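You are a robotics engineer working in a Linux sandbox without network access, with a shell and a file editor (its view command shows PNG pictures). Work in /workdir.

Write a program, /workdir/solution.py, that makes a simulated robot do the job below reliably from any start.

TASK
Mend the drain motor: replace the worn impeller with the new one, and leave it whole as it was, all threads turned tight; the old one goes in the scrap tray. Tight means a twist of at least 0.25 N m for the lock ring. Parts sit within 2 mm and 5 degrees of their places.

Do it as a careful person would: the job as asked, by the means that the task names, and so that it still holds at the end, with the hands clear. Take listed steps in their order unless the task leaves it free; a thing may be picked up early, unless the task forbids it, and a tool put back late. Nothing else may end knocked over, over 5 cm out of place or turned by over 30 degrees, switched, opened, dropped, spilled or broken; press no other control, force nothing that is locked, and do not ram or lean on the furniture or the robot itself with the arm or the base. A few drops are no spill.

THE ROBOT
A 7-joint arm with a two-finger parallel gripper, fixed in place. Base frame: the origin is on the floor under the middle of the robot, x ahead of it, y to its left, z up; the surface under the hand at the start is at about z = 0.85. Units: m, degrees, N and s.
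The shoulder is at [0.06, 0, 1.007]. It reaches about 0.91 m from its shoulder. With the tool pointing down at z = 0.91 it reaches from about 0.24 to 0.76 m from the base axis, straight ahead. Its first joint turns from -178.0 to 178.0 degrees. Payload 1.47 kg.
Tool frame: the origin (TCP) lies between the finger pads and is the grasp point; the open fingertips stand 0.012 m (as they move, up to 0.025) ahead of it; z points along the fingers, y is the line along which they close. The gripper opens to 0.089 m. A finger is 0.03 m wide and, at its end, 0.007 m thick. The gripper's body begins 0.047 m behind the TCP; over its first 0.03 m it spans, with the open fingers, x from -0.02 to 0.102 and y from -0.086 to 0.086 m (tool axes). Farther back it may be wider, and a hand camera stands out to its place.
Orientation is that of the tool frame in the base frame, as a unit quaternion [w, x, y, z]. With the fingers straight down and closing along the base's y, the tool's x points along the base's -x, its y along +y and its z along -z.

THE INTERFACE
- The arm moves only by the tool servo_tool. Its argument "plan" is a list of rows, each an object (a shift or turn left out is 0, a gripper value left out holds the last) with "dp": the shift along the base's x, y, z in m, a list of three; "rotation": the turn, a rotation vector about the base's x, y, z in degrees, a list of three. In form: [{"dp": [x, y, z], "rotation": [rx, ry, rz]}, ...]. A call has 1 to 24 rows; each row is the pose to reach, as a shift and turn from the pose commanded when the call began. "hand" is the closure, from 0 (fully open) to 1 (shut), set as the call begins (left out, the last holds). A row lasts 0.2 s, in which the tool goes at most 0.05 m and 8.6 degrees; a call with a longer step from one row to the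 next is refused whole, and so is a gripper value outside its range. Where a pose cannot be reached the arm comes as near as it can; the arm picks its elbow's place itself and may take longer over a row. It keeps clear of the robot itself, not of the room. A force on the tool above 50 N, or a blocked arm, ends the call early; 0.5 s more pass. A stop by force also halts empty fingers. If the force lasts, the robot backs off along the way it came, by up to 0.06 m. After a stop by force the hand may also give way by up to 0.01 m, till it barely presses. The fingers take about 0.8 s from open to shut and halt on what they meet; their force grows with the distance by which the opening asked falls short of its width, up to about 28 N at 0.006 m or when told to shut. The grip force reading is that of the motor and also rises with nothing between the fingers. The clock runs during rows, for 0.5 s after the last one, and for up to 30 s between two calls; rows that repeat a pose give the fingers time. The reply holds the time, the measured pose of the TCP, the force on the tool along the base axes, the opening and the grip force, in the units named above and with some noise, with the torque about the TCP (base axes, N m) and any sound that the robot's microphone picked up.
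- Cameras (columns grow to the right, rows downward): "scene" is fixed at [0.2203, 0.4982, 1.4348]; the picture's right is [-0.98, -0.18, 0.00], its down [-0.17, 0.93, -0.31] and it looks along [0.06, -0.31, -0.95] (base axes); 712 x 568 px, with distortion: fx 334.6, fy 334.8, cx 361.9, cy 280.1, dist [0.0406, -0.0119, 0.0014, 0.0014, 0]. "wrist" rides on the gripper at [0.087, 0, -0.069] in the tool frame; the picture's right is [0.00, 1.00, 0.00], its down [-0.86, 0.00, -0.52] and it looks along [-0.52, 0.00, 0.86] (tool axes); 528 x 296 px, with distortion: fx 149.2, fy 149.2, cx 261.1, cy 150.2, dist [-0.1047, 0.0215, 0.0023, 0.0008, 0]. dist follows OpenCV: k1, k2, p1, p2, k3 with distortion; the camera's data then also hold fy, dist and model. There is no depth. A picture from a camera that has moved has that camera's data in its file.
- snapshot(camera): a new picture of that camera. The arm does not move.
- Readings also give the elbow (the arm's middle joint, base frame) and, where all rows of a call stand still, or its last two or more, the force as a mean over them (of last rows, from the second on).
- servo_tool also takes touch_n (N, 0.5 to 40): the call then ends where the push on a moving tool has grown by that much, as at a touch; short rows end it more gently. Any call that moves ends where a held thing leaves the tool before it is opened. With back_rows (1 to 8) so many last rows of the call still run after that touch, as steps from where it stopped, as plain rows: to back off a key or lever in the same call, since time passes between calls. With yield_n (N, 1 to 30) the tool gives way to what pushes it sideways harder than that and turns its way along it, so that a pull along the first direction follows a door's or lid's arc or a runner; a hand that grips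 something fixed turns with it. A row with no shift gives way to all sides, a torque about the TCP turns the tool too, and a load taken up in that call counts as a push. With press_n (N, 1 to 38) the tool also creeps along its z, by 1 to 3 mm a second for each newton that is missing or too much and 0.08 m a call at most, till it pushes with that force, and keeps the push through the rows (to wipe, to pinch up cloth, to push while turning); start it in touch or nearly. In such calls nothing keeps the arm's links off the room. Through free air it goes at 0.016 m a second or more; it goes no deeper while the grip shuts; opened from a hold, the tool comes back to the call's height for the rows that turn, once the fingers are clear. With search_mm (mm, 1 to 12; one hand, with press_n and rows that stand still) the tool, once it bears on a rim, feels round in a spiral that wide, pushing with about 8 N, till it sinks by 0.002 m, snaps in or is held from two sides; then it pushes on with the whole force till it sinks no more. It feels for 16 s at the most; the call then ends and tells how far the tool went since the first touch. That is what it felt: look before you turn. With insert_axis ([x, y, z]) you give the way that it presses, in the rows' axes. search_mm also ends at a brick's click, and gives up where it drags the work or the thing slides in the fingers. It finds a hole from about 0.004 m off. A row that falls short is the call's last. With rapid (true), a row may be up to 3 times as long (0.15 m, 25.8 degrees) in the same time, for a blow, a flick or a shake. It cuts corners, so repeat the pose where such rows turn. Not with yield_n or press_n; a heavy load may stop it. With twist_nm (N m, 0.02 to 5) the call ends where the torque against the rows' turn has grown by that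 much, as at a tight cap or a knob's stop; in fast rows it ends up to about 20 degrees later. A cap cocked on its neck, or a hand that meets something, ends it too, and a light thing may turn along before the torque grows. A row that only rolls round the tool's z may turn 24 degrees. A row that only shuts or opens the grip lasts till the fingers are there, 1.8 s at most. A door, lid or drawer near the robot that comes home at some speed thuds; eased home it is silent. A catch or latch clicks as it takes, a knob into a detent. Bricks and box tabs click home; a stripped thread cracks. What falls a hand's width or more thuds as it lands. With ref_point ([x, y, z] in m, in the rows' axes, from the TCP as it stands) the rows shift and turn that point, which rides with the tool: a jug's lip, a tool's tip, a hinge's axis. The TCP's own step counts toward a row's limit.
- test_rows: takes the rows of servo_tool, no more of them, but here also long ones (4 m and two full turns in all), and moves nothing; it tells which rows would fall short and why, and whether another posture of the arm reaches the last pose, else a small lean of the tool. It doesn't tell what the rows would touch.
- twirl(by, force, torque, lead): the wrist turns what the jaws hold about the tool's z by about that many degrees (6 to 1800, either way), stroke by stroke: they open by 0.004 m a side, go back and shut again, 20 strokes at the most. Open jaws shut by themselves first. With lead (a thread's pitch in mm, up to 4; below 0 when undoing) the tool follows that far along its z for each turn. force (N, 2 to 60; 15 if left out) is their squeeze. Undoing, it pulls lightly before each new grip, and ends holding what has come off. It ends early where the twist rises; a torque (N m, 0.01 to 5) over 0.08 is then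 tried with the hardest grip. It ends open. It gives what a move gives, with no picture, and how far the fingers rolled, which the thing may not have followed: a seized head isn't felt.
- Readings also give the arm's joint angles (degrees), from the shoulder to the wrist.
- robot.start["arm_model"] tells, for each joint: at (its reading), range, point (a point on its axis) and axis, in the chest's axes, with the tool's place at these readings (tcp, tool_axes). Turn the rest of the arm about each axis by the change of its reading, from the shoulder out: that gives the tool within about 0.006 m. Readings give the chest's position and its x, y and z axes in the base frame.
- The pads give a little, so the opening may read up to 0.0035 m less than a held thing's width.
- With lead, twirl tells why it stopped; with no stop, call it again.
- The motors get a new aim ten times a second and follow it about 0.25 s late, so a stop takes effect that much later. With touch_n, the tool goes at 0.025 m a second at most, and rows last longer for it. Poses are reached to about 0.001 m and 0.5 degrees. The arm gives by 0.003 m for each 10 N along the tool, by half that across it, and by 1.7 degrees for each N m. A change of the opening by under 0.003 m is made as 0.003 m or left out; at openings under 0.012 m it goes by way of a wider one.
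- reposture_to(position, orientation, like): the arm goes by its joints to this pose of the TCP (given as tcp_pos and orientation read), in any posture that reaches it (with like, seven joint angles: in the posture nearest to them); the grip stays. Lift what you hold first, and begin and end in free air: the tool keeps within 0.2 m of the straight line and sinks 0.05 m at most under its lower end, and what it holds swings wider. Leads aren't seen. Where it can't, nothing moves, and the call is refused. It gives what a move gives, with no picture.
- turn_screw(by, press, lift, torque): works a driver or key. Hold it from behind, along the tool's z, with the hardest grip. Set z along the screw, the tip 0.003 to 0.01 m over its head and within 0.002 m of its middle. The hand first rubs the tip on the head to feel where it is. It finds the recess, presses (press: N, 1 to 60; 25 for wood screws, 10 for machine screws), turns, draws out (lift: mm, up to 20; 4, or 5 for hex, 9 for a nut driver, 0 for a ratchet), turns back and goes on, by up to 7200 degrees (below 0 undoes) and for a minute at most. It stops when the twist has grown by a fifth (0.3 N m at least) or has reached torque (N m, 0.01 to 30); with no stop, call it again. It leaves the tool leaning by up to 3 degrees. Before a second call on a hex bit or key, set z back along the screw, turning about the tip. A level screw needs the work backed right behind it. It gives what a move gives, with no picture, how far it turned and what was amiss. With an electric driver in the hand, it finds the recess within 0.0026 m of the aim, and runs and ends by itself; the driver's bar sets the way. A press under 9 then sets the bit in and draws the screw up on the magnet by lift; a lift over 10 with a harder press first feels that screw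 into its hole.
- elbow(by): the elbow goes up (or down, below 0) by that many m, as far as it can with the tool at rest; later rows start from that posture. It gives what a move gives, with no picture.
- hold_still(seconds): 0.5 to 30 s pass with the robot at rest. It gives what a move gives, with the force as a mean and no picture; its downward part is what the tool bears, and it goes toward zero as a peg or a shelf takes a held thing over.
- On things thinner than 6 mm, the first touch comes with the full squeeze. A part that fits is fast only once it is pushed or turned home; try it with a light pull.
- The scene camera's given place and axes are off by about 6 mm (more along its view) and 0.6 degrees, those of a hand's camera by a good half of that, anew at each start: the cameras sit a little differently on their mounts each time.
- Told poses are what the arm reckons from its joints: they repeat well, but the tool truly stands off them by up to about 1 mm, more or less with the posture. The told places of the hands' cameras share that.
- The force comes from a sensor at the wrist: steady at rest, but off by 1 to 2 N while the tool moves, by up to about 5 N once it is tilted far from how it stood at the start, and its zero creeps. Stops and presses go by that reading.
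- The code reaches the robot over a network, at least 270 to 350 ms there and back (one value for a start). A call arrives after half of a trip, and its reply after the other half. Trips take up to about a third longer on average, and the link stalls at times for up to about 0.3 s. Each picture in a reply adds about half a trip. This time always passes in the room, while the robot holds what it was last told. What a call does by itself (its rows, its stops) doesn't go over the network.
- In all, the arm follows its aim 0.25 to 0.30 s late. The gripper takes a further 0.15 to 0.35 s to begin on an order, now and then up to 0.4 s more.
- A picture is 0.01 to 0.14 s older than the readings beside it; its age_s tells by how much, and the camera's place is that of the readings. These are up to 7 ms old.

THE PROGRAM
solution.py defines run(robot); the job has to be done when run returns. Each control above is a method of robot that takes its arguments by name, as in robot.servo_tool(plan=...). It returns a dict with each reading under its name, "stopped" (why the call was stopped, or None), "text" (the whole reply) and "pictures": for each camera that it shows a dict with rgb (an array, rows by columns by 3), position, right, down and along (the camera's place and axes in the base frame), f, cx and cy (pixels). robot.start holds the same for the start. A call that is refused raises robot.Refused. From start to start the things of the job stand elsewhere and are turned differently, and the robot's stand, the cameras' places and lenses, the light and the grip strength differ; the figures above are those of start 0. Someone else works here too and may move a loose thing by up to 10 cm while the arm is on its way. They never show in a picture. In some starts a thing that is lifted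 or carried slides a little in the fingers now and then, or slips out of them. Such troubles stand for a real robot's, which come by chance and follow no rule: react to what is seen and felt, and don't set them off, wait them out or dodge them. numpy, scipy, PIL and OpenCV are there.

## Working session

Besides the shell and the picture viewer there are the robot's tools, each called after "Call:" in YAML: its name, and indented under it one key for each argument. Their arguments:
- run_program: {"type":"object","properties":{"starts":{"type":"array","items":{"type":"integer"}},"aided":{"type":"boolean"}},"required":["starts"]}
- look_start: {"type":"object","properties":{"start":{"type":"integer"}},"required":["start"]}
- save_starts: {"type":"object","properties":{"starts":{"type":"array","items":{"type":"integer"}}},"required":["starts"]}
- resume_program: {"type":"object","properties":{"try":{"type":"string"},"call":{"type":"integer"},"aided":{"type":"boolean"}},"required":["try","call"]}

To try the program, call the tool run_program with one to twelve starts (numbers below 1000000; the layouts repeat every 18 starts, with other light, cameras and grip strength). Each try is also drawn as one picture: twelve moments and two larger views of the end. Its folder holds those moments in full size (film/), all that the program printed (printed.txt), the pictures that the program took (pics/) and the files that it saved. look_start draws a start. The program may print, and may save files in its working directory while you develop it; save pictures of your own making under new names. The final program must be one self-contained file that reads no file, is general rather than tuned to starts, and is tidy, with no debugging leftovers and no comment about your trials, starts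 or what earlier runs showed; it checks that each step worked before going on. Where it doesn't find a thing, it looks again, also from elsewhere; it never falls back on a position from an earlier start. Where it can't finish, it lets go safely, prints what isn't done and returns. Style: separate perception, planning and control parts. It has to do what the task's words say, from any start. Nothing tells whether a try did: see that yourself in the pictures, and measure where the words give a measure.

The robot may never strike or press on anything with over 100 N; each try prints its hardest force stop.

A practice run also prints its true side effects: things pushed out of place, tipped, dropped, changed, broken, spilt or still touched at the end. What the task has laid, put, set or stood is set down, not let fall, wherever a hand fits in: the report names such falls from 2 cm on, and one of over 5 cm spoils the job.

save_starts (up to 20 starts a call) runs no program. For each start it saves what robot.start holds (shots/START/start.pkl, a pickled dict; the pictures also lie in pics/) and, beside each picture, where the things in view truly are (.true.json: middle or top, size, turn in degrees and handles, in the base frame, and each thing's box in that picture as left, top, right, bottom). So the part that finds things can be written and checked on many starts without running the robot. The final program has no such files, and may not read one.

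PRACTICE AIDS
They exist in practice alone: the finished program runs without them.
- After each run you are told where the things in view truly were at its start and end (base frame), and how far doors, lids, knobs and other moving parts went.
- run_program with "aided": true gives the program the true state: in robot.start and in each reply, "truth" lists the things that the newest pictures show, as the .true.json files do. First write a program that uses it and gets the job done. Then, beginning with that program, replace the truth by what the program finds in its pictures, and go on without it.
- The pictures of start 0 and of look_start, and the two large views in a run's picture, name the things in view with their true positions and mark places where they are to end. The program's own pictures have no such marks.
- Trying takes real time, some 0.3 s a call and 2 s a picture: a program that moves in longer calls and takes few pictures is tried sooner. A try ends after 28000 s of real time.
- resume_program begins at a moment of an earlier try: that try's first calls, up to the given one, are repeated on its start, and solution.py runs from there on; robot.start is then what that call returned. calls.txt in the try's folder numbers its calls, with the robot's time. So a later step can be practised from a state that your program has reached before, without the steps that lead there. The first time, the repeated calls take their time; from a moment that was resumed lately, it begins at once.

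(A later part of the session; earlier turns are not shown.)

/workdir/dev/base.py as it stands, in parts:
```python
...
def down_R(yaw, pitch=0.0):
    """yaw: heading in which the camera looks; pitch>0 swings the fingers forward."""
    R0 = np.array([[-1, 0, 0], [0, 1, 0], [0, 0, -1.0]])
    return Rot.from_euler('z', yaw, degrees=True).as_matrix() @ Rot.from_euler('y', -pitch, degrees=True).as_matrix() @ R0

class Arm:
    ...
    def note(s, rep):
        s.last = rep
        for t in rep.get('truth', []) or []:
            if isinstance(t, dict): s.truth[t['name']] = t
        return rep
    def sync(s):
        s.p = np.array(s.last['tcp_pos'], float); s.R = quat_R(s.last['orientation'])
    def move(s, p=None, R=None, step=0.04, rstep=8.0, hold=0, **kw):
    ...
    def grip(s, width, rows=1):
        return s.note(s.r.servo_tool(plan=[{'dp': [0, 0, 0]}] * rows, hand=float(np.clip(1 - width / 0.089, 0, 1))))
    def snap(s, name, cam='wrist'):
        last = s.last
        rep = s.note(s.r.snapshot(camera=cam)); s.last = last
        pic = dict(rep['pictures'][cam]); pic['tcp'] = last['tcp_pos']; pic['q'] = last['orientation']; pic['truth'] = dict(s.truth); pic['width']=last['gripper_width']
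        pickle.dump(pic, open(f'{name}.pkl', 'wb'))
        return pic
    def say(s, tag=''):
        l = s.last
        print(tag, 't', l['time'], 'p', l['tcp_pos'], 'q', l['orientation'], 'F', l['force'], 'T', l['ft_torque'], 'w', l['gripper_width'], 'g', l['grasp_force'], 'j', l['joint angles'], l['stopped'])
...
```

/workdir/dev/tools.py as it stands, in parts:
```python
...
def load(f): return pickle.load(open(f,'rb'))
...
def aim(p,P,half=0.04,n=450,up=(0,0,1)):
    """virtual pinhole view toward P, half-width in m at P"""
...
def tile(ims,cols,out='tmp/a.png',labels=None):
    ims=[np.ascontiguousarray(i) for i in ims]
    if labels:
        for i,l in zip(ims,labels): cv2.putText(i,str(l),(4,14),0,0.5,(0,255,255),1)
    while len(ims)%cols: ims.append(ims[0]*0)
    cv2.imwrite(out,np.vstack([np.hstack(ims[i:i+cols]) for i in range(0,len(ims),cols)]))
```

View /workdir/runs/005_start0/film.png

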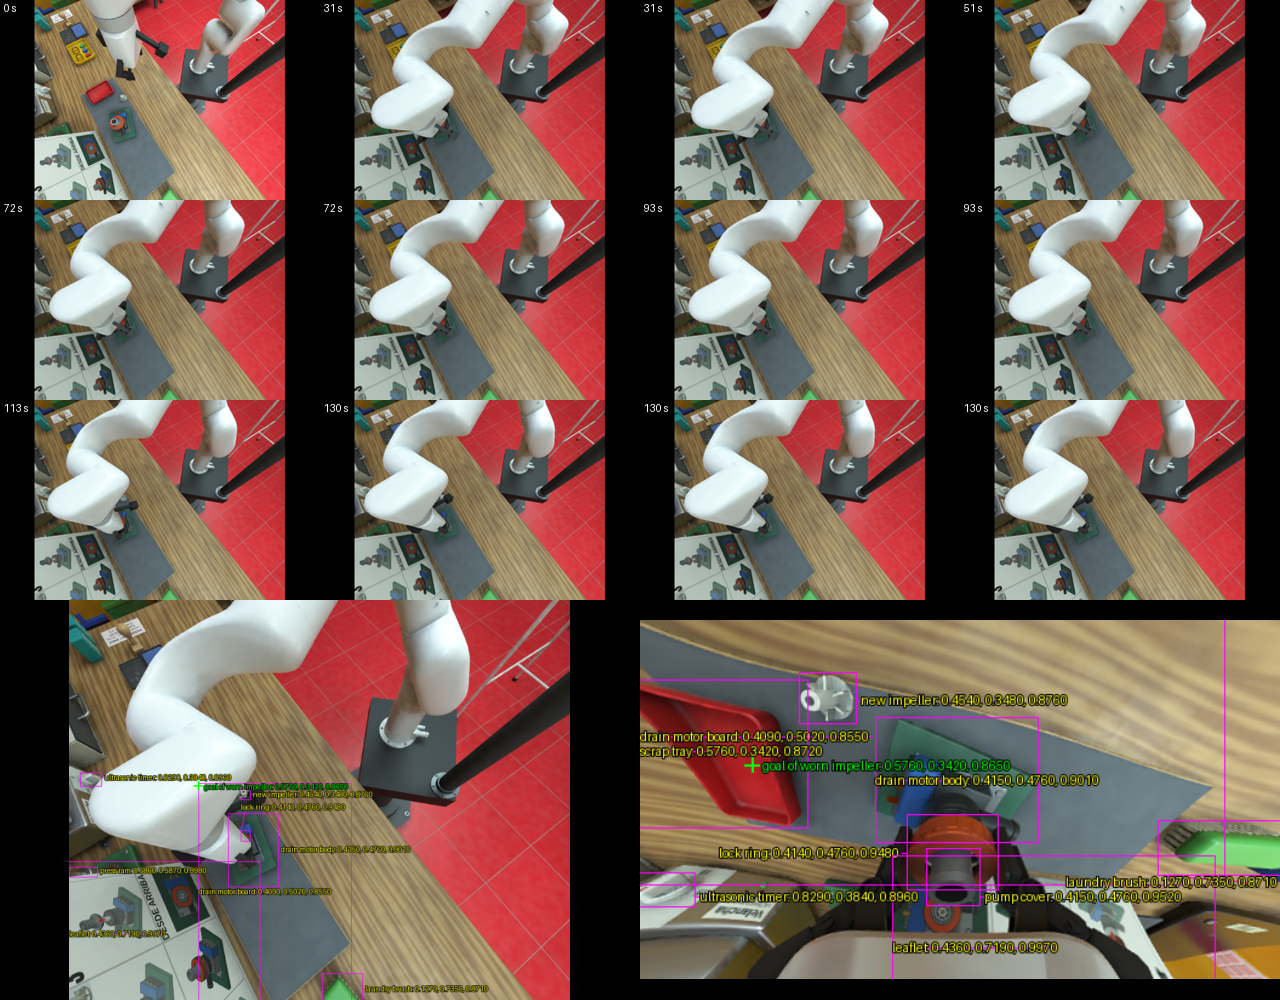

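```bash
cd /workdir; cat >> dev/base.py <<'E'
def tr(a,*names):
    for n in names:
        t=a.truth.get(n); print('   ',n,t and (t['centre'],t['yaw'],t['tilt'],t['foot_top_z']))
def short(rep):
    print(' | '.join(l for l in rep['text'].split('\n') if not l.startswith(('chest','elbow','truth'))))
E
cat > dev/e3.py <<'E'
def run(robot):
    a = Arm(robot)
    m = np.array(a.truth['lock ring']['centre']); imp = np.array(a.truth['new impeller']['centre'])
    spot=np.array([0.30,0.60])
    a.move([*spot,1.05],down_R(-20)); a.move([*spot,0.90])
    for w in [0.089,0.07,0.056,0.04,0.025,0.013,0.0]:
        a.grip(w); a.move([*spot,0.892]); 
        rep=a.move([*spot,0.865],step=0.002,touch_n=3); short(rep); rep=a.note(robot.hold_still(seconds=0.5)); short(rep); a.sync()
        a.move([*spot,0.895]); a.snap(f'w{int(w*1000)}')
    a.grip(0.075)
    a.move([*spot,1.05])
    a.move([m[0],m[1],1.05],down_R(-20)); 
    a.move([m[0],m[1],0.948],hold=1); a.say()
    short(a.grip(0.0))
    a.snap('g'); tr(a,'lock ring','pump cover','drain motor body')
    rep=a.note(robot.twirl(by=-1400, force=28, torque=1.0, lead=-3)); short(rep); a.sync()
    a.snap(f't'); tr(a,'lock ring','pump cover','drain motor body')
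    a.move(a.p+[0,0,0.06],step=0.01); a.say(); a.snap('up'); tr(a,'lock ring','pump cover','drain motor body')
    a.move([*spot,a.p[2]],down_R(-20)); a.move([*spot,0.895]); a.snap('low')
    rep=a.move([*spot,0.865],step=0.002,touch_n=3); short(rep)
    a.grip(0.075); a.move([*spot,0.92]); a.snap('ringdown'); tr(a,'lock ring')
    a.move([*spot,1.05])
    m = np.array(a.truth['pump cover']['centre'])
    a.move([m[0],m[1],1.05]); a.move([m[0],m[1],0.98]); a.snap('c0'); a.move([m[0],m[1],0.95]); a.snap('c1')
E
cat dev/base.py dev/e3.py > solution.py
```

```text
(no output)
```

Call:
run_program:
  starts: [0]
  aided: true

```text
start 0: the program ran to its end; ended at 154 s after 67 calls; force stops 0; side effects: none; picture: runs/006_start0/film.png
truly, at the start (base frame, m): drain motor body middle [0.419, 0.479, 0.901], turned -62.0 degrees; new impeller middle [0.454, 0.348, 0.876], turned -135.0 degrees; pump cover middle [0.419, 0.479, 0.952], turned -62.0 degrees; lock ring middle [0.419, 0.479, 0.935], turned -62.0 degrees; worn impeller middle [0.419, 0.479, 0.938], turned -62.0 degrees; scrap top [0.576, 0.342, 0.865], turned -44.0 degrees; drain motor board middle [0.409, 0.502, 0.855], turned -44.0 degrees; scrap tray middle [0.576, 0.342, 0.872], turned -44.0 degrees; leaflet middle [0.436, 0.719, 0.997], turned -45.0 degrees
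truly, at the end (base frame, m): drain motor body middle [0.419, 0.479, 0.901], turned -62.0 degrees; new impeller middle [0.454, 0.348, 0.876], turned -135.0 degrees; pump cover middle [0.419, 0.479, 0.952], turned -62.0 degrees; lock ring middle [0.419, 0.479, 0.942], turned -5.0 degrees; scrap top [0.576, 0.342, 0.865], turned -44.0 degrees; drain motor board middle [0.409, 0.502, 0.855], turned -44.0 degrees; scrap tray middle [0.576, 0.342, 0.872], turned -44.0 degrees; leaflet middle [0.436, 0.719, 0.997], turned -45.0 degrees; press ram middle [0.686, 0.587, 0.998], slid to -0.0 (shut 0.0, open 0.052); laundry brush middle [0.127, 0.735, 0.871], turned -35.0 degrees; ultrasonic timer middle [0.829, 0.384, 0.896], turned to 0.0 degrees (shut 0.0, open 270.0)
truly, parts that move: press ram slides from 0 (shut) to 52 (open) mm: -0 at the start, -0 to -0 on the way, -0 at the end; ultrasonic timer turns from 0 (shut) to 270 (open) degrees: 0 at the start, 0 to 0 on the way, 0 at the end
85, 0.0] | force: [0.0, -0.1, 0.0] | mean force: [0.11, -0.18, 0.0] | ft_torque: [-0.01, -0.01, 0.0] | gripper_width: 0.0 | grasp_force: 22.1 | joint angles: [60.0, 39.6, 12.0, 75.0, -8.3, 66.2, -87.3]
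 t 65.4 p [0.4195, 0.4786, 0.9478] q [0.0, 0.174, 0.985, 0.0] F [0.3, 0.2, 0.5] T [-0.04, 0.04, 0.0] w 0.0753 g 0.0 j [45.1, 26.3, 10.2, 85.4, -4.8, 68.7, -103.9] None
time: 67.5 | tcp_pos: [0.4194, 0.4786, 0.9482] | orientation: [0.0, 0.174, 0.985, 0.0] | force: [1.0, 0.8, 0.2] | mean force: [0.28, 0.13, 0.65] | ft_torque: [-0.28, 0.27, 0.03] | gripper_width: 0.0543 | grasp_force: 28.0 | joint angles: [45.1, 26.3, 10.2, 85.4, -4.8, 68.8, -104.0] | joints allow a turn about the tool's z of: [310.0, -80.0]
    lock ring ([0.419, 0.479, 0.935], -62.0, 0, [0.927, 0.944])
    pump cover ([0.419, 0.479, 0.952], -62.0, 0, [0.931, 0.974])
    drain motor body ([0.419, 0.479, 0.901], -62.0, 0, [0.861, 0.941])
time: 130.7 | tcp_pos: [0.4194, 0.4786, 0.9561] | orientation: [0.003, -0.343, 0.939, -0.001] | force: [-0.3, 0.0, 0.3] | mean force: [-0.28, 0.03, 0.24] | ft_torque: [-0.02, -0.04, -0.01] | gripper_width: 0.068 | grasp_force: 0.1 | joint angles: [24.3, 30.5, 38.5, 84.2, -19.8, 71.9, -155.1] | fingers rolled: -780.0 | strokes: 5
    lock ring ([0.419, 0.479, 0.942], -5.0, 0, [0.933, 0.95])
    pump cover ([0.419, 0.479, 0.952], -62.0, 0, [0.931, 0.974])
    drain motor body ([0.419, 0.479, 0.901], -62.0, 0, [0.861, 0.941])
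 t 133.4 p [0.419, 0.4789, 1.0164] q [0.003, -0.343, 0.939, -0.001] F [-0.1, -0.1, 0.3] T [0.02, -0.02, -0.01] w 0.068 g 0.0 j [25.6, 29.5, 39.2, 75.5, -18.7, 81.1, -156.2] None
    lock ring ([0.419, 0.479, 0.942], -5.0, 0, [0.933, 0.95])
    pump cover ([0.419, 0.479, 0.952], -62.0, 0, [0.931, 0.974])
    drain motor body ([0.419, 0.479, 0.901], -62.0, 0, [0.861, 0.941])
STOP stopped in row 11: the force on the tool changed by as much as was asked; the commanded pose now lies on the row's line, as far along as the tool got
time: 141.6 | tcp_pos: [0.2997, 0.6008, 0.8806] | orientation: [0.0, 0.173, 0.985, -0.002] | force: [-0.2, -1.0, 1.3] | ft_torque: [0.04, 0.01, 0.0] | gripper_width: 0.068 | grasp_force: 0.0 | joint angles: [49.4, 43.0, 28.4, 74.1, -20.5, 68.0, -81.1] | joints allow a turn about the tool's z of: [280.0, -100.0] | stopped in row 11: the force on the tool changed by as much as was asked; the commanded pose now lies on the row's line, as far along as the tool got
    lock ring ([0.419, 0.479, 0.942], -5.0, 0, [0.933, 0.95])
```

```bash
cd /workdir; grep "mean force" runs/006_start0/printed.txt | head -7 | cut -d'|' -f2,5,7,8
```

```text
 tcp_pos: [0.3, 0.6006, 0.8734] | mean force: [0.31, -0.07, 0.14] | gripper_width: 0.0888 | grasp_force: 0.1 
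 tcp_pos: [0.3, 0.5998, 0.8801] | mean force: [0.39, -0.37, 0.65] | gripper_width: 0.0699 | grasp_force: 0.0 
 tcp_pos: [0.3001, 0.5998, 0.8832] | mean force: [0.48, 0.13, 0.37] | gripper_width: 0.0559 | grasp_force: 0.2 
 tcp_pos: [0.3003, 0.5999, 0.8854] | mean force: [0.15, 0.1, 0.41] | gripper_width: 0.04 | grasp_force: 0.0 
 tcp_pos: [0.2992, 0.6001, 0.8864] | mean force: [0.3, 0.3, 0.44] | gripper_width: 0.0248 | grasp_force: 0.1 
 tcp_pos: [0.3001, 0.6005, 0.8864] | mean force: [0.12, 0.09, 0.45] | gripper_width: 0.0127 | grasp_force: 0.1 
 tcp_pos: [0.3, 0.5995, 0.8857] | mean force: [0.11, -0.18, 0.0] | gripper_width: 0.0 | grasp_force: 22.1 
```

```bash
cd /workdir; grep -n twirl runs/006_start0/calls.txt; cat > dev/e4.py <<'E'
def run(robot):
    a = Arm(robot)
    spot=np.array([0.30,0.60]); spot2=np.array([0.26,0.66])
    m=np.array([0.419,0.479])
    rep=a.note(robot.twirl(by=-700, force=28, torque=1.0, lead=-3)); short(rep); a.sync()
    a.snap(f't'); tr(a,'lock ring','pump cover','drain motor body')
    a.move(a.p+[0,0,0.06],step=0.01); a.say(); a.snap('up'); tr(a,'lock ring','pump cover','drain motor body')
    a.move([*spot,a.p[2]],down_R(-20)); a.move([*spot,0.895]); a.snap('low')
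    rep=a.move([*spot,0.865],step=0.002,touch_n=3); short(rep)
    a.grip(0.075); a.move([*spot,0.92]); a.snap('ringdown'); tr(a,'lock ring')
    a.move([*spot,1.05])
    a.move([m[0],m[1],1.05]); a.move([m[0],m[1],0.98]); a.snap('c0'); a.move([m[0],m[1],0.95]); a.snap('c1')
    a.move([m[0],m[1],0.977]); a.grip(0.04); short(a.grip(0)); a.snap('c2')
    for k in range(3):
        a.move(a.p+[0,0,0.003],hold=2); a.say()
    a.move(a.p+[0,0,0.05],step=0.01,hold=2); a.say(); a.snap('c3'); tr(a,'pump cover','drain motor body','worn impeller')
    a.move([*spot2,a.p[2]]); a.move([*spot2,0.92]); a.snap('c4')
    rep=a.move([*spot2,0.88],step=0.002,touch_n=3); short(rep)
    a.grip(0.075); a.snap('c5'); tr(a,'pump cover')
    a.move([*spot2,1.05]); a.move([m[0],m[1],1.05]); a.move([m[0],m[1],0.98]); a.snap('w0'); a.move([m[0],m[1],0.96]); a.snap('w1')
    a.move([m[0],m[1],0.99]); a.move([m[0]+0.087*np.cos(np.radians(-20)),m[1]+0.087*np.sin(np.radians(-20)),0.96]); a.snap('w2')
    a.move(a.p+[0,0,0.03]); a.move([m[0],m[1],0.99]); a.grip(0.03); a.move([m[0],m[1],0.966],hold=1); short(a.grip(0)); a.snap('w3')
    for k in range(8):
        a.move(a.p+[0,0,0.0015],hold=2); a.say()
    tr(a,'worn impeller','drain motor body')
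    a.move(a.p+[0,0,0.04],step=0.005,hold=2); a.say(); a.snap('w4'); tr(a,'worn impeller','drain motor body')
E
cat dev/base.py dev/e4.py > solution.py
```

```text
51:51 130.7 s twirl
```

Call:
resume_program:
  try: "006_start0"
  call: 51
  aided: true

```text
start 0: the program ran to its end; ended at 225 s after 57 calls; force stops 0; side effects: dp worn is still touched; picture: runs/007_start0/film.png
truly, at the start (base frame, m): drain motor body middle [0.419, 0.479, 0.901], turned -62.0 degrees; new impeller middle [0.454, 0.348, 0.876], turned -135.0 degrees; pump cover middle [0.419, 0.479, 0.952], turned -62.0 degrees; lock ring middle [0.419, 0.479, 0.935], turned -62.0 degrees; worn impeller middle [0.419, 0.479, 0.938], turned -62.0 degrees; scrap top [0.576, 0.342, 0.865], turned -44.0 degrees; drain motor board middle [0.409, 0.502, 0.855], turned -44.0 degrees; scrap tray middle [0.576, 0.342, 0.872], turned -44.0 degrees; leaflet middle [0.436, 0.719, 0.997], turned -45.0 degrees
truly, at the end (base frame, m): drain motor body middle [0.419, 0.479, 0.901], turned -62.0 degrees; new impeller middle [0.454, 0.348, 0.876], turned -135.0 degrees; pump cover middle [0.259, 0.66, 0.882], turned -63.0 degrees; lock ring middle [0.299, 0.601, 0.869], turned 115.0 degrees; worn impeller middle [0.419, 0.479, 0.99], turned -62.0 degrees; drain motor board middle [0.408, 0.502, 0.855], turned -44.0 degrees; leaflet middle [0.436, 0.719, 0.997], turned -45.0 degrees; scrap tray middle [0.576, 0.342, 0.872], turned -44.0 degrees; press ram middle [0.686, 0.587, 0.998], slid to -0.0 (shut 0.0, open 0.052); laundry brush middle [0.127, 0.735, 0.871], turned -35.0 degrees
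truly, parts that move: press ram slides from 0 (shut) to 52 (open) mm: -0 at the start, -0 to -0 on the way, -0 at the end; ultrasonic timer turns from 0 (shut) to 270 (open) degrees: 0 at the start, 0 to 0 on the way, 0 at the end
[0.143, 0.269, 1.103]
out of reach, approached as far as the arm can: row 3 (row 3: the arm is stretched; short by 0.035 m and 0.0 degrees)
joints allow a turn about the tool's z of: [270.0, -90.0]
chest position: [0.0001, 0.0, 1.0069]
chest axes: [[1.0, 0.0, 0.0], [0.0, 1.0, 0.0], [0.0, 0.0, 1.0]]
time: 209.9 | tcp_pos: [0.4191, 0.4786, 0.9655] | orientation: [0.001, 0.17, 0.985, 0.003] | force: [0.0, -0.5, 0.4] | mean force: [0.02, -0.32, 0.43] | ft_torque: [0.07, -0.01, -0.01] | gripper_width: 0.014 | grasp_force: 27.7 | joint angles: [28.3, 28.5, 32.7, 83.5, -15.6, 72.3, -97.9] | joints allow a turn about the tool's z of: [290.0, -90.0]
 t 211.8 p [0.4194, 0.4783, 0.9669] q [0.001, 0.17, 0.985, 0.003] F [-0.2, -0.1, 0.1] T [0.02, -0.03, -0.01] w 0.014 g 28.0 j [28.3, 28.5, 32.7, 83.3, -15.6, 72.4, -97.9] None
 t 213.2 p [0.4194, 0.4782, 0.9686] q [0.001, 0.17, 0.985, 0.003] F [-0.2, 0.2, 0.2] T [-0.03, -0.04, -0.01] w 0.014 g 27.8 j [28.3, 28.4, 32.7, 83.1, -15.5, 72.7, -97.9] None
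 t 214.6 p [0.4192, 0.4782, 0.9697] q [0.001, 0.17, 0.985, 0.003] F [-0.4, -0.1, 0.0] T [0.01, -0.06, -0.01] w 0.014 g 27.6 j [28.3, 28.4, 32.7, 83.0, -15.5, 72.8, -98.0] None
 t 216.0 p [0.4191, 0.4782, 0.9716] q [0.001, 0.17, 0.985, 0.003] F [0.2, -0.1, 0.2] T [0.01, 0.03, -0.01] w 0.014 g 28.0 j [28.3, 28.3, 32.7, 82.8, -15.5, 73.1, -98.0] None
 t 217.4 p [0.4193, 0.4778, 0.9727] q [0.001, 0.17, 0.985, 0.003] F [0.0, 0.2, 0.1] T [-0.03, -0.01, -0.01] w 0.014 g 28.3 j [28.3, 28.3, 32.8, 82.6, -15.5, 73.3, -98.0] None
 t 218.8 p [0.4192, 0.4782, 0.975] q [0.001, 0.17, 0.985, 0.003] F [-0.1, -0.1, 0.2] T [0.02, -0.02, 0.0] w 0.014 g 27.9 j [28.4, 28.2, 32.8, 82.4, -15.4, 73.6, -98.1] None
 t 220.3 p [0.4191, 0.478, 0.976] q [0.001, 0.17, 0.985, 0.003] F [-0.1, -0.1, 0.0] T [0.01, -0.01, -0.01] w 0.014 g 28.1 j [28.4, 28.2, 32.8, 82.2, -15.4, 73.7, -98.1] None
 t 221.7 p [0.4191, 0.4781, 0.9778] q [0.001, 0.17, 0.985, 0.003] F [0.1, -0.2, 0.0] T [0.02, 0.01, -0.01] w 0.014 g 27.8 j [28.4, 28.1, 32.8, 82.0, -15.4, 74.0, -98.1] None
    worn impeller ([0.419, 0.478, 0.951], -62.0, 0, [0.935, 0.966])
    drain motor body ([0.419, 0.479, 0.901], -62.0, 0, [0.861, 0.941])
 t 224.7 p [0.4193, 0.4785, 1.0175] q [0.001, 0.17, 0.985, 0.003] F [-0.1, -0.3, 0.1] T [0.03, -0.01, -0.01] w 0.014 g 28.2 j [29.3, 27.9, 33.1, 75.7, -15.0, 80.4, -98.6] None
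    worn impeller ([0.419, 0.479, 0.99], -62.0, 0, [0.975, 1.006])
    drain motor body ([0.419, 0.479, 0.901], -62.0, 0, [0.861, 0.941])
```

```bash
cd /workdir; head -32 runs/007_start0/printed.txt | cut -c1-330; grep -n -A12 SHORT runs/007_start0/printed.txt | grep -e SHORT -e tcp_pos; python3 - <<'E'
import sys; sys.path.insert(0,'dev')
from tools import *
ims=[]
L='t up low ringdown c0 c1 c2 c3 c4 c5 w0 w1 w2 w3 w4'.split()
for n in L:
    p=load(f'runs/007_start0/{n}.pkl')
    P={'t':[0.419,0.479,0.945],'up':np.array(p['tcp'])-[0,0,0.015],'low':np.array(p['tcp'])-[0,0,0.015],'ringdown':[0.3,0.6,0.87],'c3':np.array(p['tcp'])-[0,0,0.025],'c4':np.array(p['tcp'])-[0,0,0.025],'c5':[0.26,0.66,0.88],'w4':np.array(p['tcp'])-[0,0,0.025]}.get(n,[0.419,0.479,0.94])
    ims.append(aim(p,P,0.04,380))
tile(ims,5,labels=L)
E
```

```text
time: 148.8 | tcp_pos: [0.4192, 0.4784, 0.9626] | orientation: [0.004, -0.422, 0.907, -0.004] | force: [0.1, 0.0, -0.1] | ft_torque: [-0.01, 0.0, 0.01] | gripper_width: 0.0537 | grasp_force: 28.0 | joint angles: [22.1, 31.3, 42.0, 83.3, -21.9, 73.5, -163.7] | fingers rolled: -190.0 | strokes: 2 | stopped: it has come off its thr
    lock ring ([0.419, 0.479, 0.948], -175.0, 1, [0.939, 0.957])
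    pump cover ([0.419, 0.479, 0.952], -62.0, 0, [0.931, 0.974])
    drain motor body ([0.419, 0.479, 0.901], -62.0, 0, [0.861, 0.941])
 t 151.3 p [0.4182, 0.4791, 1.0224] q [0.004, -0.423, 0.906, -0.004] F [0.0, -0.3, -0.7] T [0.04, -0.01, 0.0] w 0.0537 g 27.9 j [23.9, 30.5, 42.7, 74.2, -20.9, 82.8, -164.9] None
    lock ring ([0.418, 0.479, 1.008], -175.0, 1, [0.999, 1.017])
    pump cover ([0.419, 0.479, 0.952], -62.0, 0, [0.931, 0.974])
    drain motor body ([0.419, 0.479, 0.901], -62.0, 0, [0.861, 0.941])
STOP stopped in row 8: the force on the tool changed by as much as was asked; the commanded pose now lies on the row's line, as far along as the tool got
time: 158.8 | tcp_pos: [0.2995, 0.6006, 0.8836] | orientation: [-0.001, 0.17, 0.985, 0.0] | force: [0.1, -0.3, 1.0] | ft_torque: [0.06, 0.02, 0.0] | gripper_width: 0.0537 | grasp_force: 27.1 | joint angles: [48.4, 43.0, 29.8, 74.3, -21.3, 68.2, -81.0] | joints allow a turn about the tool's z of: [280.0, -100.0] | stopped in row 
    lock ring ([0.299, 0.601, 0.869], 115.0, 0, [0.861, 0.878])
time: 173.3 | tcp_pos: [0.4193, 0.4788, 0.9768] | orientation: [-0.001, 0.17, 0.985, 0.0] | force: [-0.1, 0.2, -0.2] | mean force: [-0.09, 0.13, 0.02] | ft_torque: [-0.04, -0.02, 0.0] | gripper_width: 0.0248 | grasp_force: 28.1 | joint angles: [30.1, 28.2, 30.7, 81.5, -14.4, 74.3, -98.7] | joints allow a turn about the tool's z 
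 t 175.2 p [0.4192, 0.4787, 0.9799] q [-0.001, 0.17, 0.985, 0.001] F [-0.1, -0.2, 0.1] T [0.03, -0.03, -0.01] w 0.0248 g 28.1 j [30.1, 28.1, 30.7, 81.1, -14.4, 74.7, -98.7] None
 t 176.6 p [0.4192, 0.4785, 0.9828] q [-0.001, 0.17, 0.985, 0.0] F [-0.3, -0.6, 0.1] T [0.09, -0.06, 0.0] w 0.0248 g 28.1 j [30.2, 28.0, 30.8, 80.7, -14.3, 75.2, -98.8] None
 t 178.1 p [0.4194, 0.4785, 0.9862] q [-0.001, 0.17, 0.985, 0.001] F [0.0, -0.1, 0.2] T [0.01, 0.0, -0.01] w 0.0248 g 27.5 j [30.2, 27.9, 30.8, 80.3, -14.3, 75.6, -98.8] None
 t 180.5 p [0.419, 0.4784, 1.0358] q [-0.001, 0.17, 0.985, 0.0] F [-0.4, -0.1, 0.3] T [0.01, -0.06, -0.01] w 0.0248 g 28.3 j [31.5, 28.0, 31.1, 71.8, -14.1, 83.8, -99.3] None
    pump cover ([0.419, 0.479, 1.011], -62.0, 0, [0.99, 1.033])
    drain motor body ([0.419, 0.479, 0.901], -62.0, 0, [0.861, 0.941])
    worn impeller ([0.419, 0.479, 0.938], -62.0, 0, [0.923, 0.954])
SHORT 0.04893117615590295 0.3218156210741642 time: 183.1
tcp_pos: [0.2913, 0.6224, 1.0351]
orientation: [-0.001, 0.172, 0.985, 0.002]
force: [0.2, 0.3, -0.2]
ft_torque: [-0.05, 0.03, -0.02]
gripper_width: 0.0248
grasp_force: 27.6
joint angles: [65.3, 57.6, 24.8, 18.9, -21.3, 104.8, -86.8]
elbow: [0.154, 0.2569, 1.1241]
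out of reach, approached as far as the arm can: row 6 (row 6: the arm is stretched; short by 0.014 m and 0.0 degrees)
joints allow a turn about the tool's z of: [270.0, -90.0]
chest position: [0.0001, 0.0001, 1.0069]
chest axes: [[1.0, 0.0001, 0.0], [-0.0001, 1.0, 0.0], [0.0, 0.0, 1.0]]
20:SHORT 0.04893117615590295 0.3218156210741642 time: 183.1
21-tcp_pos: [0.2913, 0.6224, 1.0351]
36:SHORT 0.07041051057903218 0.36197321466511173 time: 192.2
37-tcp_pos: [0.2598, 0.6588, 0.9796]
```

View /workdir/tmp/a.png

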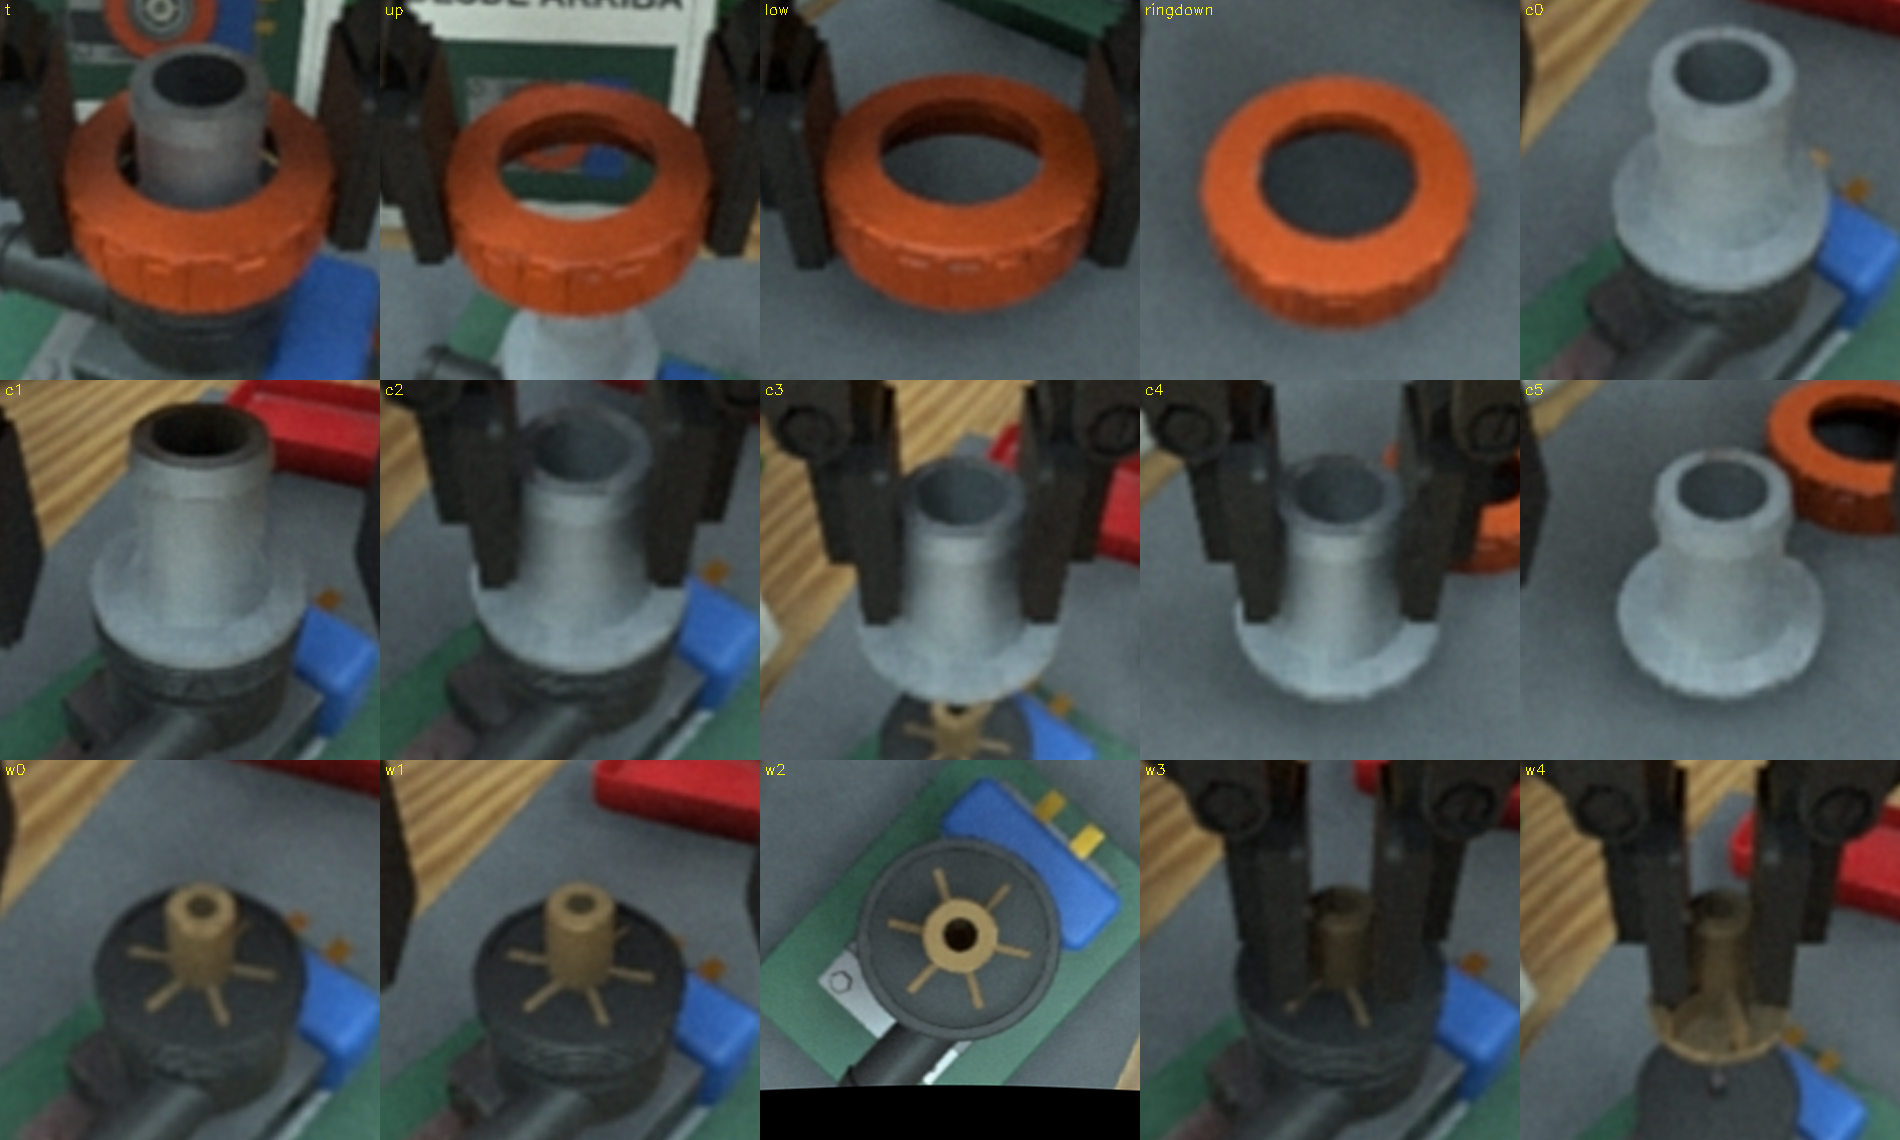

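```bash
cd /workdir; tail -3 runs/007_start0/calls.txt; cat > dev/e5.py <<'E'
def run(robot):
    a = Arm(robot)
    m=np.array([0.419,0.479]); imp=np.array([0.454,0.348]); tray=np.array([0.576,0.342])
    a.move(R=down_R(-20))
    a.move([*tray,1.0]); a.move([*tray,0.92]); rep=a.move([*tray,0.89],step=0.002,touch_n=2); short(rep); a.grip(0.03); a.snap('s0'); tr(a,'worn impeller')
    a.move([*tray,1.0]); a.grip(0.089); a.move([*m,1.0]); a.move([*m,0.96]); a.snap('s1'); a.move([*m,0.935]); a.snap('s2'); a.move([*m,0.96])
    a.move([m[0]+0.087*np.cos(np.radians(-20)),m[1]+0.087*np.sin(np.radians(-20)),0.96]); a.move(a.p-[0,0,0.03]); a.snap('s3')
    a.move(a.p+[0,0,0.07]); a.move([*imp,1.0]); a.grip(0.035); a.move([*imp,0.904],hold=1); short(a.grip(0)); a.snap('n0'); tr(a,'new impeller')
    a.move([*imp,1.0]); a.move([*m,1.0]); a.move([*m,0.988],hold=2); a.snap('n1'); tr(a,'new impeller')
    rep=a.move([*m,0.96],step=0.002,touch_n=3); short(rep); a.snap('n2');  tr(a,'new impeller')
E
cat dev/base.py dev/e5.py > solution.py
```

```text
106 221.7 s servo_tool
107 224.7 s servo_tool
108 225.0 s snapshot
```

Call:
resume_program:
  try: "007_start0"
  call: 108
  aided: true

```text
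start 0: the program ran to its end; ended at 269 s after 29 calls; force stops 0; side effects: dp impeller is still touched; picture: runs/008_start0/film.png
truly, at the start (base frame, m): drain motor body middle [0.419, 0.479, 0.901], turned -62.0 degrees; new impeller middle [0.454, 0.348, 0.876], turned -135.0 degrees; pump cover middle [0.419, 0.479, 0.952], turned -62.0 degrees; lock ring middle [0.419, 0.479, 0.935], turned -62.0 degrees; worn impeller middle [0.419, 0.479, 0.938], turned -62.0 degrees; scrap top [0.576, 0.342, 0.865], turned -44.0 degrees; drain motor board middle [0.409, 0.502, 0.855], turned -44.0 degrees; scrap tray middle [0.576, 0.342, 0.872], turned -44.0 degrees; leaflet middle [0.436, 0.719, 0.997], turned -45.0 degrees
truly, at the end (base frame, m): drain motor body middle [0.419, 0.478, 0.901], turned -62.0 degrees; new impeller middle [0.42, 0.479, 0.955], turned -134.0 degrees; pump cover middle [0.262, 0.658, 0.882], turned -62.0 degrees; lock ring middle [0.299, 0.601, 0.869], turned 115.0 degrees; worn impeller middle [0.512, 0.394, 0.876], turned -11.0 degrees; drain motor board middle [0.408, 0.502, 0.855], turned -44.0 degrees; leaflet middle [0.436, 0.719, 0.997], turned -45.0 degrees; scrap tray middle [0.576, 0.342, 0.872], turned -44.0 degrees; press ram middle [0.686, 0.587, 0.998], slid to -0.0 (shut 0.0, open 0.052); laundry brush middle [0.127, 0.735, 0.871], turned -35.0 degrees
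truly, parts that move: press ram slides from 0 (shut) to 52 (open) mm: -0 at the start, -0 to -0 on the way, -0 at the end; ultrasonic timer turns from 0 (shut) to 270 (open) degrees: 0 at the start, 0 to 0 on the way, 0 at the end
STOP stopped in row 6: the held thing left the tool; the commanded pose is now the measured one
time: 237.9 | tcp_pos: [0.5758, 0.3427, 0.8896] | orientation: [0.0, 0.174, 0.985, 0.001] | force: [-0.3, -0.1, 0.0] | ft_torque: [0.01, -0.04, -0.01] | gripper_width: 0.0 | grasp_force: 20.4 | joint angles: [24.1, 33.4, 12.5, 84.4, -7.6, 63.0, -122.0] | joints allow a turn about the tool's z of: [320.0, -60.0]
    worn impeller ([0.512, 0.394, 0.876], -11.0, 0, [0.861, 0.892])
time: 260.8 | tcp_pos: [0.4537, 0.3477, 0.904] | orientation: [0.0, 0.174, 0.985, 0.001] | force: [-0.1, 0.0, 0.8] | mean force: [-0.15, -0.03, 0.51] | ft_torque: [0.0, -0.02, -0.01] | gripper_width: 0.0132 | grasp_force: 28.3 | joint angles: [25.9, 14.6, 16.8, 110.0, -5.0, 56.0, -115.1] | joints allow a turn about the tool's z of: [300.0, -60.0]
    new impeller ([0.454, 0.348, 0.877], -134.0, 1, [0.861, 0.893])
    new impeller ([0.419, 0.479, 0.961], -134.0, 1, [0.945, 0.977])
STOP stopped in row 5: the force on the tool changed by as much as was asked; the commanded pose now lies on the row's line, as far along as the tool got
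time: 268.2 | tcp_pos: [0.4189, 0.4789, 0.9817] | orientation: [-0.001, 0.174, 0.985, 0.0] | force: [-0.5, -0.2, 0.2] | ft_torque: [-0.01, -0.01, -0.01] | gripper_width: 0.0132 | grasp_force: 28.0 | joint angles: [38.7, 26.2, 19.0, 81.0, -8.5, 74.2, -101.8] | joints allow a turn about the tool's z of: [290.0, -80.0] | stopped in row 5: the force on the tool changed by as much as was asked; the commanded pose now lies on the row's line, as far along as the tool got
    new impeller ([0.42, 0.479, 0.955], -134.0, 1, [0.939, 0.97])
```

```bash
cd /workdir; tail -30 runs/008_start0/calls.txt | head -8; python3 - <<'E'
import sys; sys.path.insert(0,'dev')
from tools import *
ims=[]
L='s0 s1 s2 s3 n0 n1 n2'.split()
for n in L:
    p=load(f'runs/008_start0/{n}.pkl')
    P={'s0':[0.512,0.394,0.876],'n0':np.array(p['tcp'])-[0,0,0.025],'n1':[0.419,0.479,0.95],'n2':[0.419,0.479,0.95]}.get(n,[0.419,0.479,0.935])
    ims.append(aim(p,P,0.03,470))
tile(ims,4,labels=L)
E
```

```text
108 229.0 s snapshot
109 230.2 s servo_tool
110 232.3 s servo_tool
111 233.9 s servo_tool
112 237.9 s servo_tool
113 239.6 s servo_tool
114 239.9 s snapshot
115 241.7 s servo_tool
```

View /workdir/tmp/a.png

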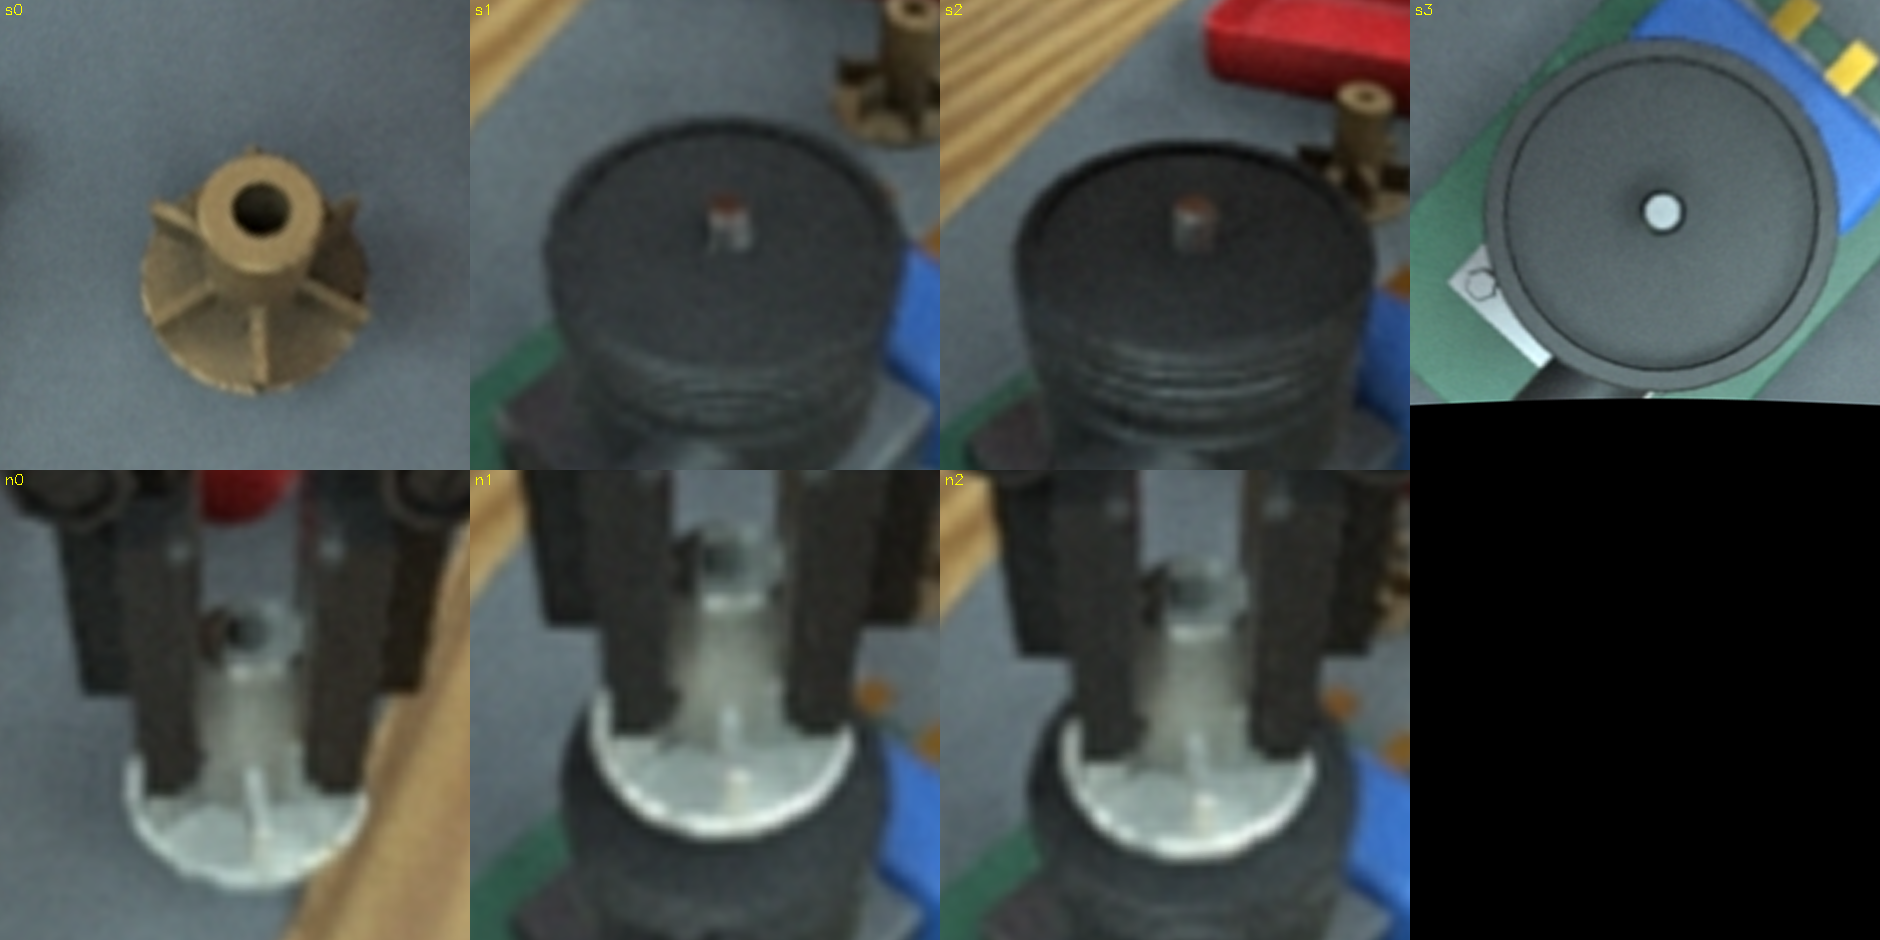

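```bash
cd /workdir; tail -2 runs/008_start0/calls.txt; cat > dev/e6.py <<'E'
def run(robot):
    a = Arm(robot)
    m=np.array([0.419,0.4785]); cov=np.array([0.262,0.658]); ring=np.array([0.2995,0.6006])
    a.R=down_R(-20)
    rep=a.note(robot.servo_tool(plan=[{'dp':[0,0,0]}]*4,press_n=8,search_mm=3)); short(rep); a.sync(); a.snap('n3'); tr(a,'new impeller','drain motor body')
    a.grip(0.04); a.move(a.p+[0,0,0.03],down_R(-20)); a.snap('n4'); tr(a,'new impeller','drain motor body')
    a.grip(0.05); a.move([0.3,0.6,1.0]); a.move([*cov,0.96]); a.move([*cov,0.907],hold=1); short(a.grip(0)); a.move([*cov,0.96]); a.snap('c6'); tr(a,'pump cover')
    a.move([0.33,0.57,1.01]); a.move([*m,1.01],hold=1); a.snap('c7'); tr(a,'pump cover'); a.move([*m,0.99])
    rep=a.move([*m,0.97],step=0.002,touch_n=3); short(rep); a.snap('c8'); tr(a,'pump cover')
    rep=a.note(robot.servo_tool(plan=[{'dp':[0,0,0]}]*4,press_n=8)); short(rep); a.sync(); a.snap('c9'); tr(a,'pump cover')
    a.grip(0.075); a.move(a.p+[0,0,0.04],down_R(-20)); a.snap('c10'); tr(a,'pump cover')
    a.move([*ring,1.01]); a.move([*ring,0.885],hold=1); short(a.grip(0)); a.move([*ring,1.01]); a.snap('r0'); tr(a,'lock ring'); a.move([*m,1.01]); a.snap('r1'); a.move([*m,0.968]);
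    rep=a.move([*m,0.945],step=0.002,touch_n=3); short(rep); a.snap('r2'); tr(a,'lock ring')
E
cat dev/base.py dev/e6.py > solution.py
```

```text
136 268.2 s servo_tool
137 268.5 s snapshot
```

Call:
resume_program:
  try: "008_start0"
  call: 137
  aided: true

```text
start 0: the program ran to its end; ended at 333 s after 33 calls; force stops 0; side effects: dp ring is still touched; picture: runs/009_start0/film.png
truly, at the start (base frame, m): drain motor body middle [0.419, 0.479, 0.901], turned -62.0 degrees; new impeller middle [0.454, 0.348, 0.876], turned -135.0 degrees; pump cover middle [0.419, 0.479, 0.952], turned -62.0 degrees; lock ring middle [0.419, 0.479, 0.935], turned -62.0 degrees; worn impeller middle [0.419, 0.479, 0.938], turned -62.0 degrees; scrap top [0.576, 0.342, 0.865], turned -44.0 degrees; drain motor board middle [0.409, 0.502, 0.855], turned -44.0 degrees; scrap tray middle [0.576, 0.342, 0.872], turned -44.0 degrees; leaflet middle [0.436, 0.719, 0.997], turned -45.0 degrees
truly, at the end (base frame, m): drain motor body middle [0.419, 0.478, 0.901], turned -62.0 degrees; new impeller middle [0.454, 0.347, 0.876], turned -135.0 degrees; pump cover middle [0.419, 0.479, 0.952], turned -63.0 degrees; lock ring middle [0.419, 0.479, 0.944], turned 115.0 degrees; worn impeller middle [0.581, 0.336, 0.88], turned -62.0 degrees; scrap top [0.576, 0.341, 0.865], turned -44.0 degrees; drain motor board middle [0.409, 0.502, 0.855], turned -44.0 degrees; scrap tray middle [0.576, 0.341, 0.872], turned -44.0 degrees; leaflet middle [0.436, 0.719, 0.997], turned -45.0 degrees; press ram middle [0.686, 0.587, 0.998], slid to -0.0 (shut 0.0, open 0.052); laundry brush middle [0.127, 0.735, 0.871], turned -35.0 degrees; ultrasonic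 timer middle [0.829, 0.384, 0.896], turned to 0.0 degrees (shut 0.0, open 270.0)
truly, parts that move: press ram slides from 0 (shut) to 52 (open) mm: -0 at the start, -0 to -0 on the way, -0 at the end; ultrasonic timer turns from 0 (shut) to 270 (open) degrees: 0 at the start, 0 to 0 on the way, 0 at the end
[-0.2, 0.1, 0.9] | ft_torque: [-0.04, -0.03, -0.01] | gripper_width: 0.0248 | grasp_force: 27.8 | joint angles: [36.2, 27.2, 22.7, 80.8, -10.9, 74.6, -100.4] | joints allow a turn about the tool's z of: [290.0, -80.0] | stopped in row 10: the force on the tool changed by as much as was asked; the commanded pose now lies on the row's line, as far along as the tool got
    pump cover ([0.419, 0.478, 0.953], -62.0, 0, [0.931, 0.974])
time: 312.6 | tcp_pos: [0.4196, 0.4787, 0.9775] | orientation: [0.002, 0.174, 0.985, -0.004] | force: [-1.2, -1.6, 7.6] | mean force: [-1.06, -1.3, 5.95] | ft_torque: [-0.13, 0.07, 0.0] | gripper_width: 0.0248 | grasp_force: 28.0 | joint angles: [36.2, 27.2, 22.7, 80.9, -10.9, 74.4, -100.4] | joints allow a turn about the tool's z of: [290.0, -80.0]
    pump cover ([0.419, 0.479, 0.952], -62.0, 0, [0.931, 0.974])
SHORT 0.0057775427302617565 0.12005559309883962 time: 316.6
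tcp_pos: [0.4191, 0.4779, 1.0118]
orientation: [0.0, 0.174, 0.985, -0.001]
force: [-0.1, 0.1, -0.2]
ft_torque: [-0.02, -0.01, -0.01]
gripper_width: 0.0748
grasp_force: 0.1
joint angles: [36.2, 26.4, 23.2, 76.3, -10.3, 79.3, -101.0]
elbow: [0.1879, 0.119, 1.248]
joints allow a turn about the tool's z of: [290.0, -80.0]
chest position: [0.0001, 0.0, 1.0069]
chest axes: [[1.0, 0.0, 0.0], [0.0, 1.0, 0.0], [0.0, 0.0, 1.0]]
    pump cover ([0.419, 0.479, 0.952], -62.0, 0, [0.931, 0.974])
time: 324.8 | tcp_pos: [0.3007, 0.6009, 0.8855] | orientation: [0.0, 0.174, 0.985, -0.001] | force: [-0.3, -0.2, 0.3] | mean force: [-0.25, -0.05, 0.36] | ft_torque: [0.02, -0.05, -0.01] | gripper_width: 0.0537 | grasp_force: 27.8 | joint angles: [52.0, 41.9, 24.3, 73.8, -17.3, 68.0, -82.7] | joints allow a turn about the tool's z of: [280.0, -100.0]
    lock ring ([0.299, 0.601, 0.995], 115.0, 0, [0.986, 1.003])
STOP stopped in row 6: the force on the tool changed by as much as was asked; the commanded pose now lies on the row's line, as far along as the tool got
time: 332.5 | tcp_pos: [0.42, 0.4782, 0.9587] | orientation: [0.0, 0.174, 0.985, -0.003] | force: [0.6, 0.1, -2.0] | ft_torque: [-0.13, -0.06, -0.03] | gripper_width: 0.0537 | grasp_force: 27.9 | joint angles: [34.3, 27.7, 24.6, 83.5, -12.0, 71.6, -99.7] | joints allow a turn about the tool's z of: [290.0, -80.0] | stopped in row 6: the force on the tool changed by as much as was asked; the commanded pose now lies on the row's line, as far along as the tool got
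    lock ring ([0.419, 0.478, 0.943], 115.0, 0, [0.934, 0.952])
```

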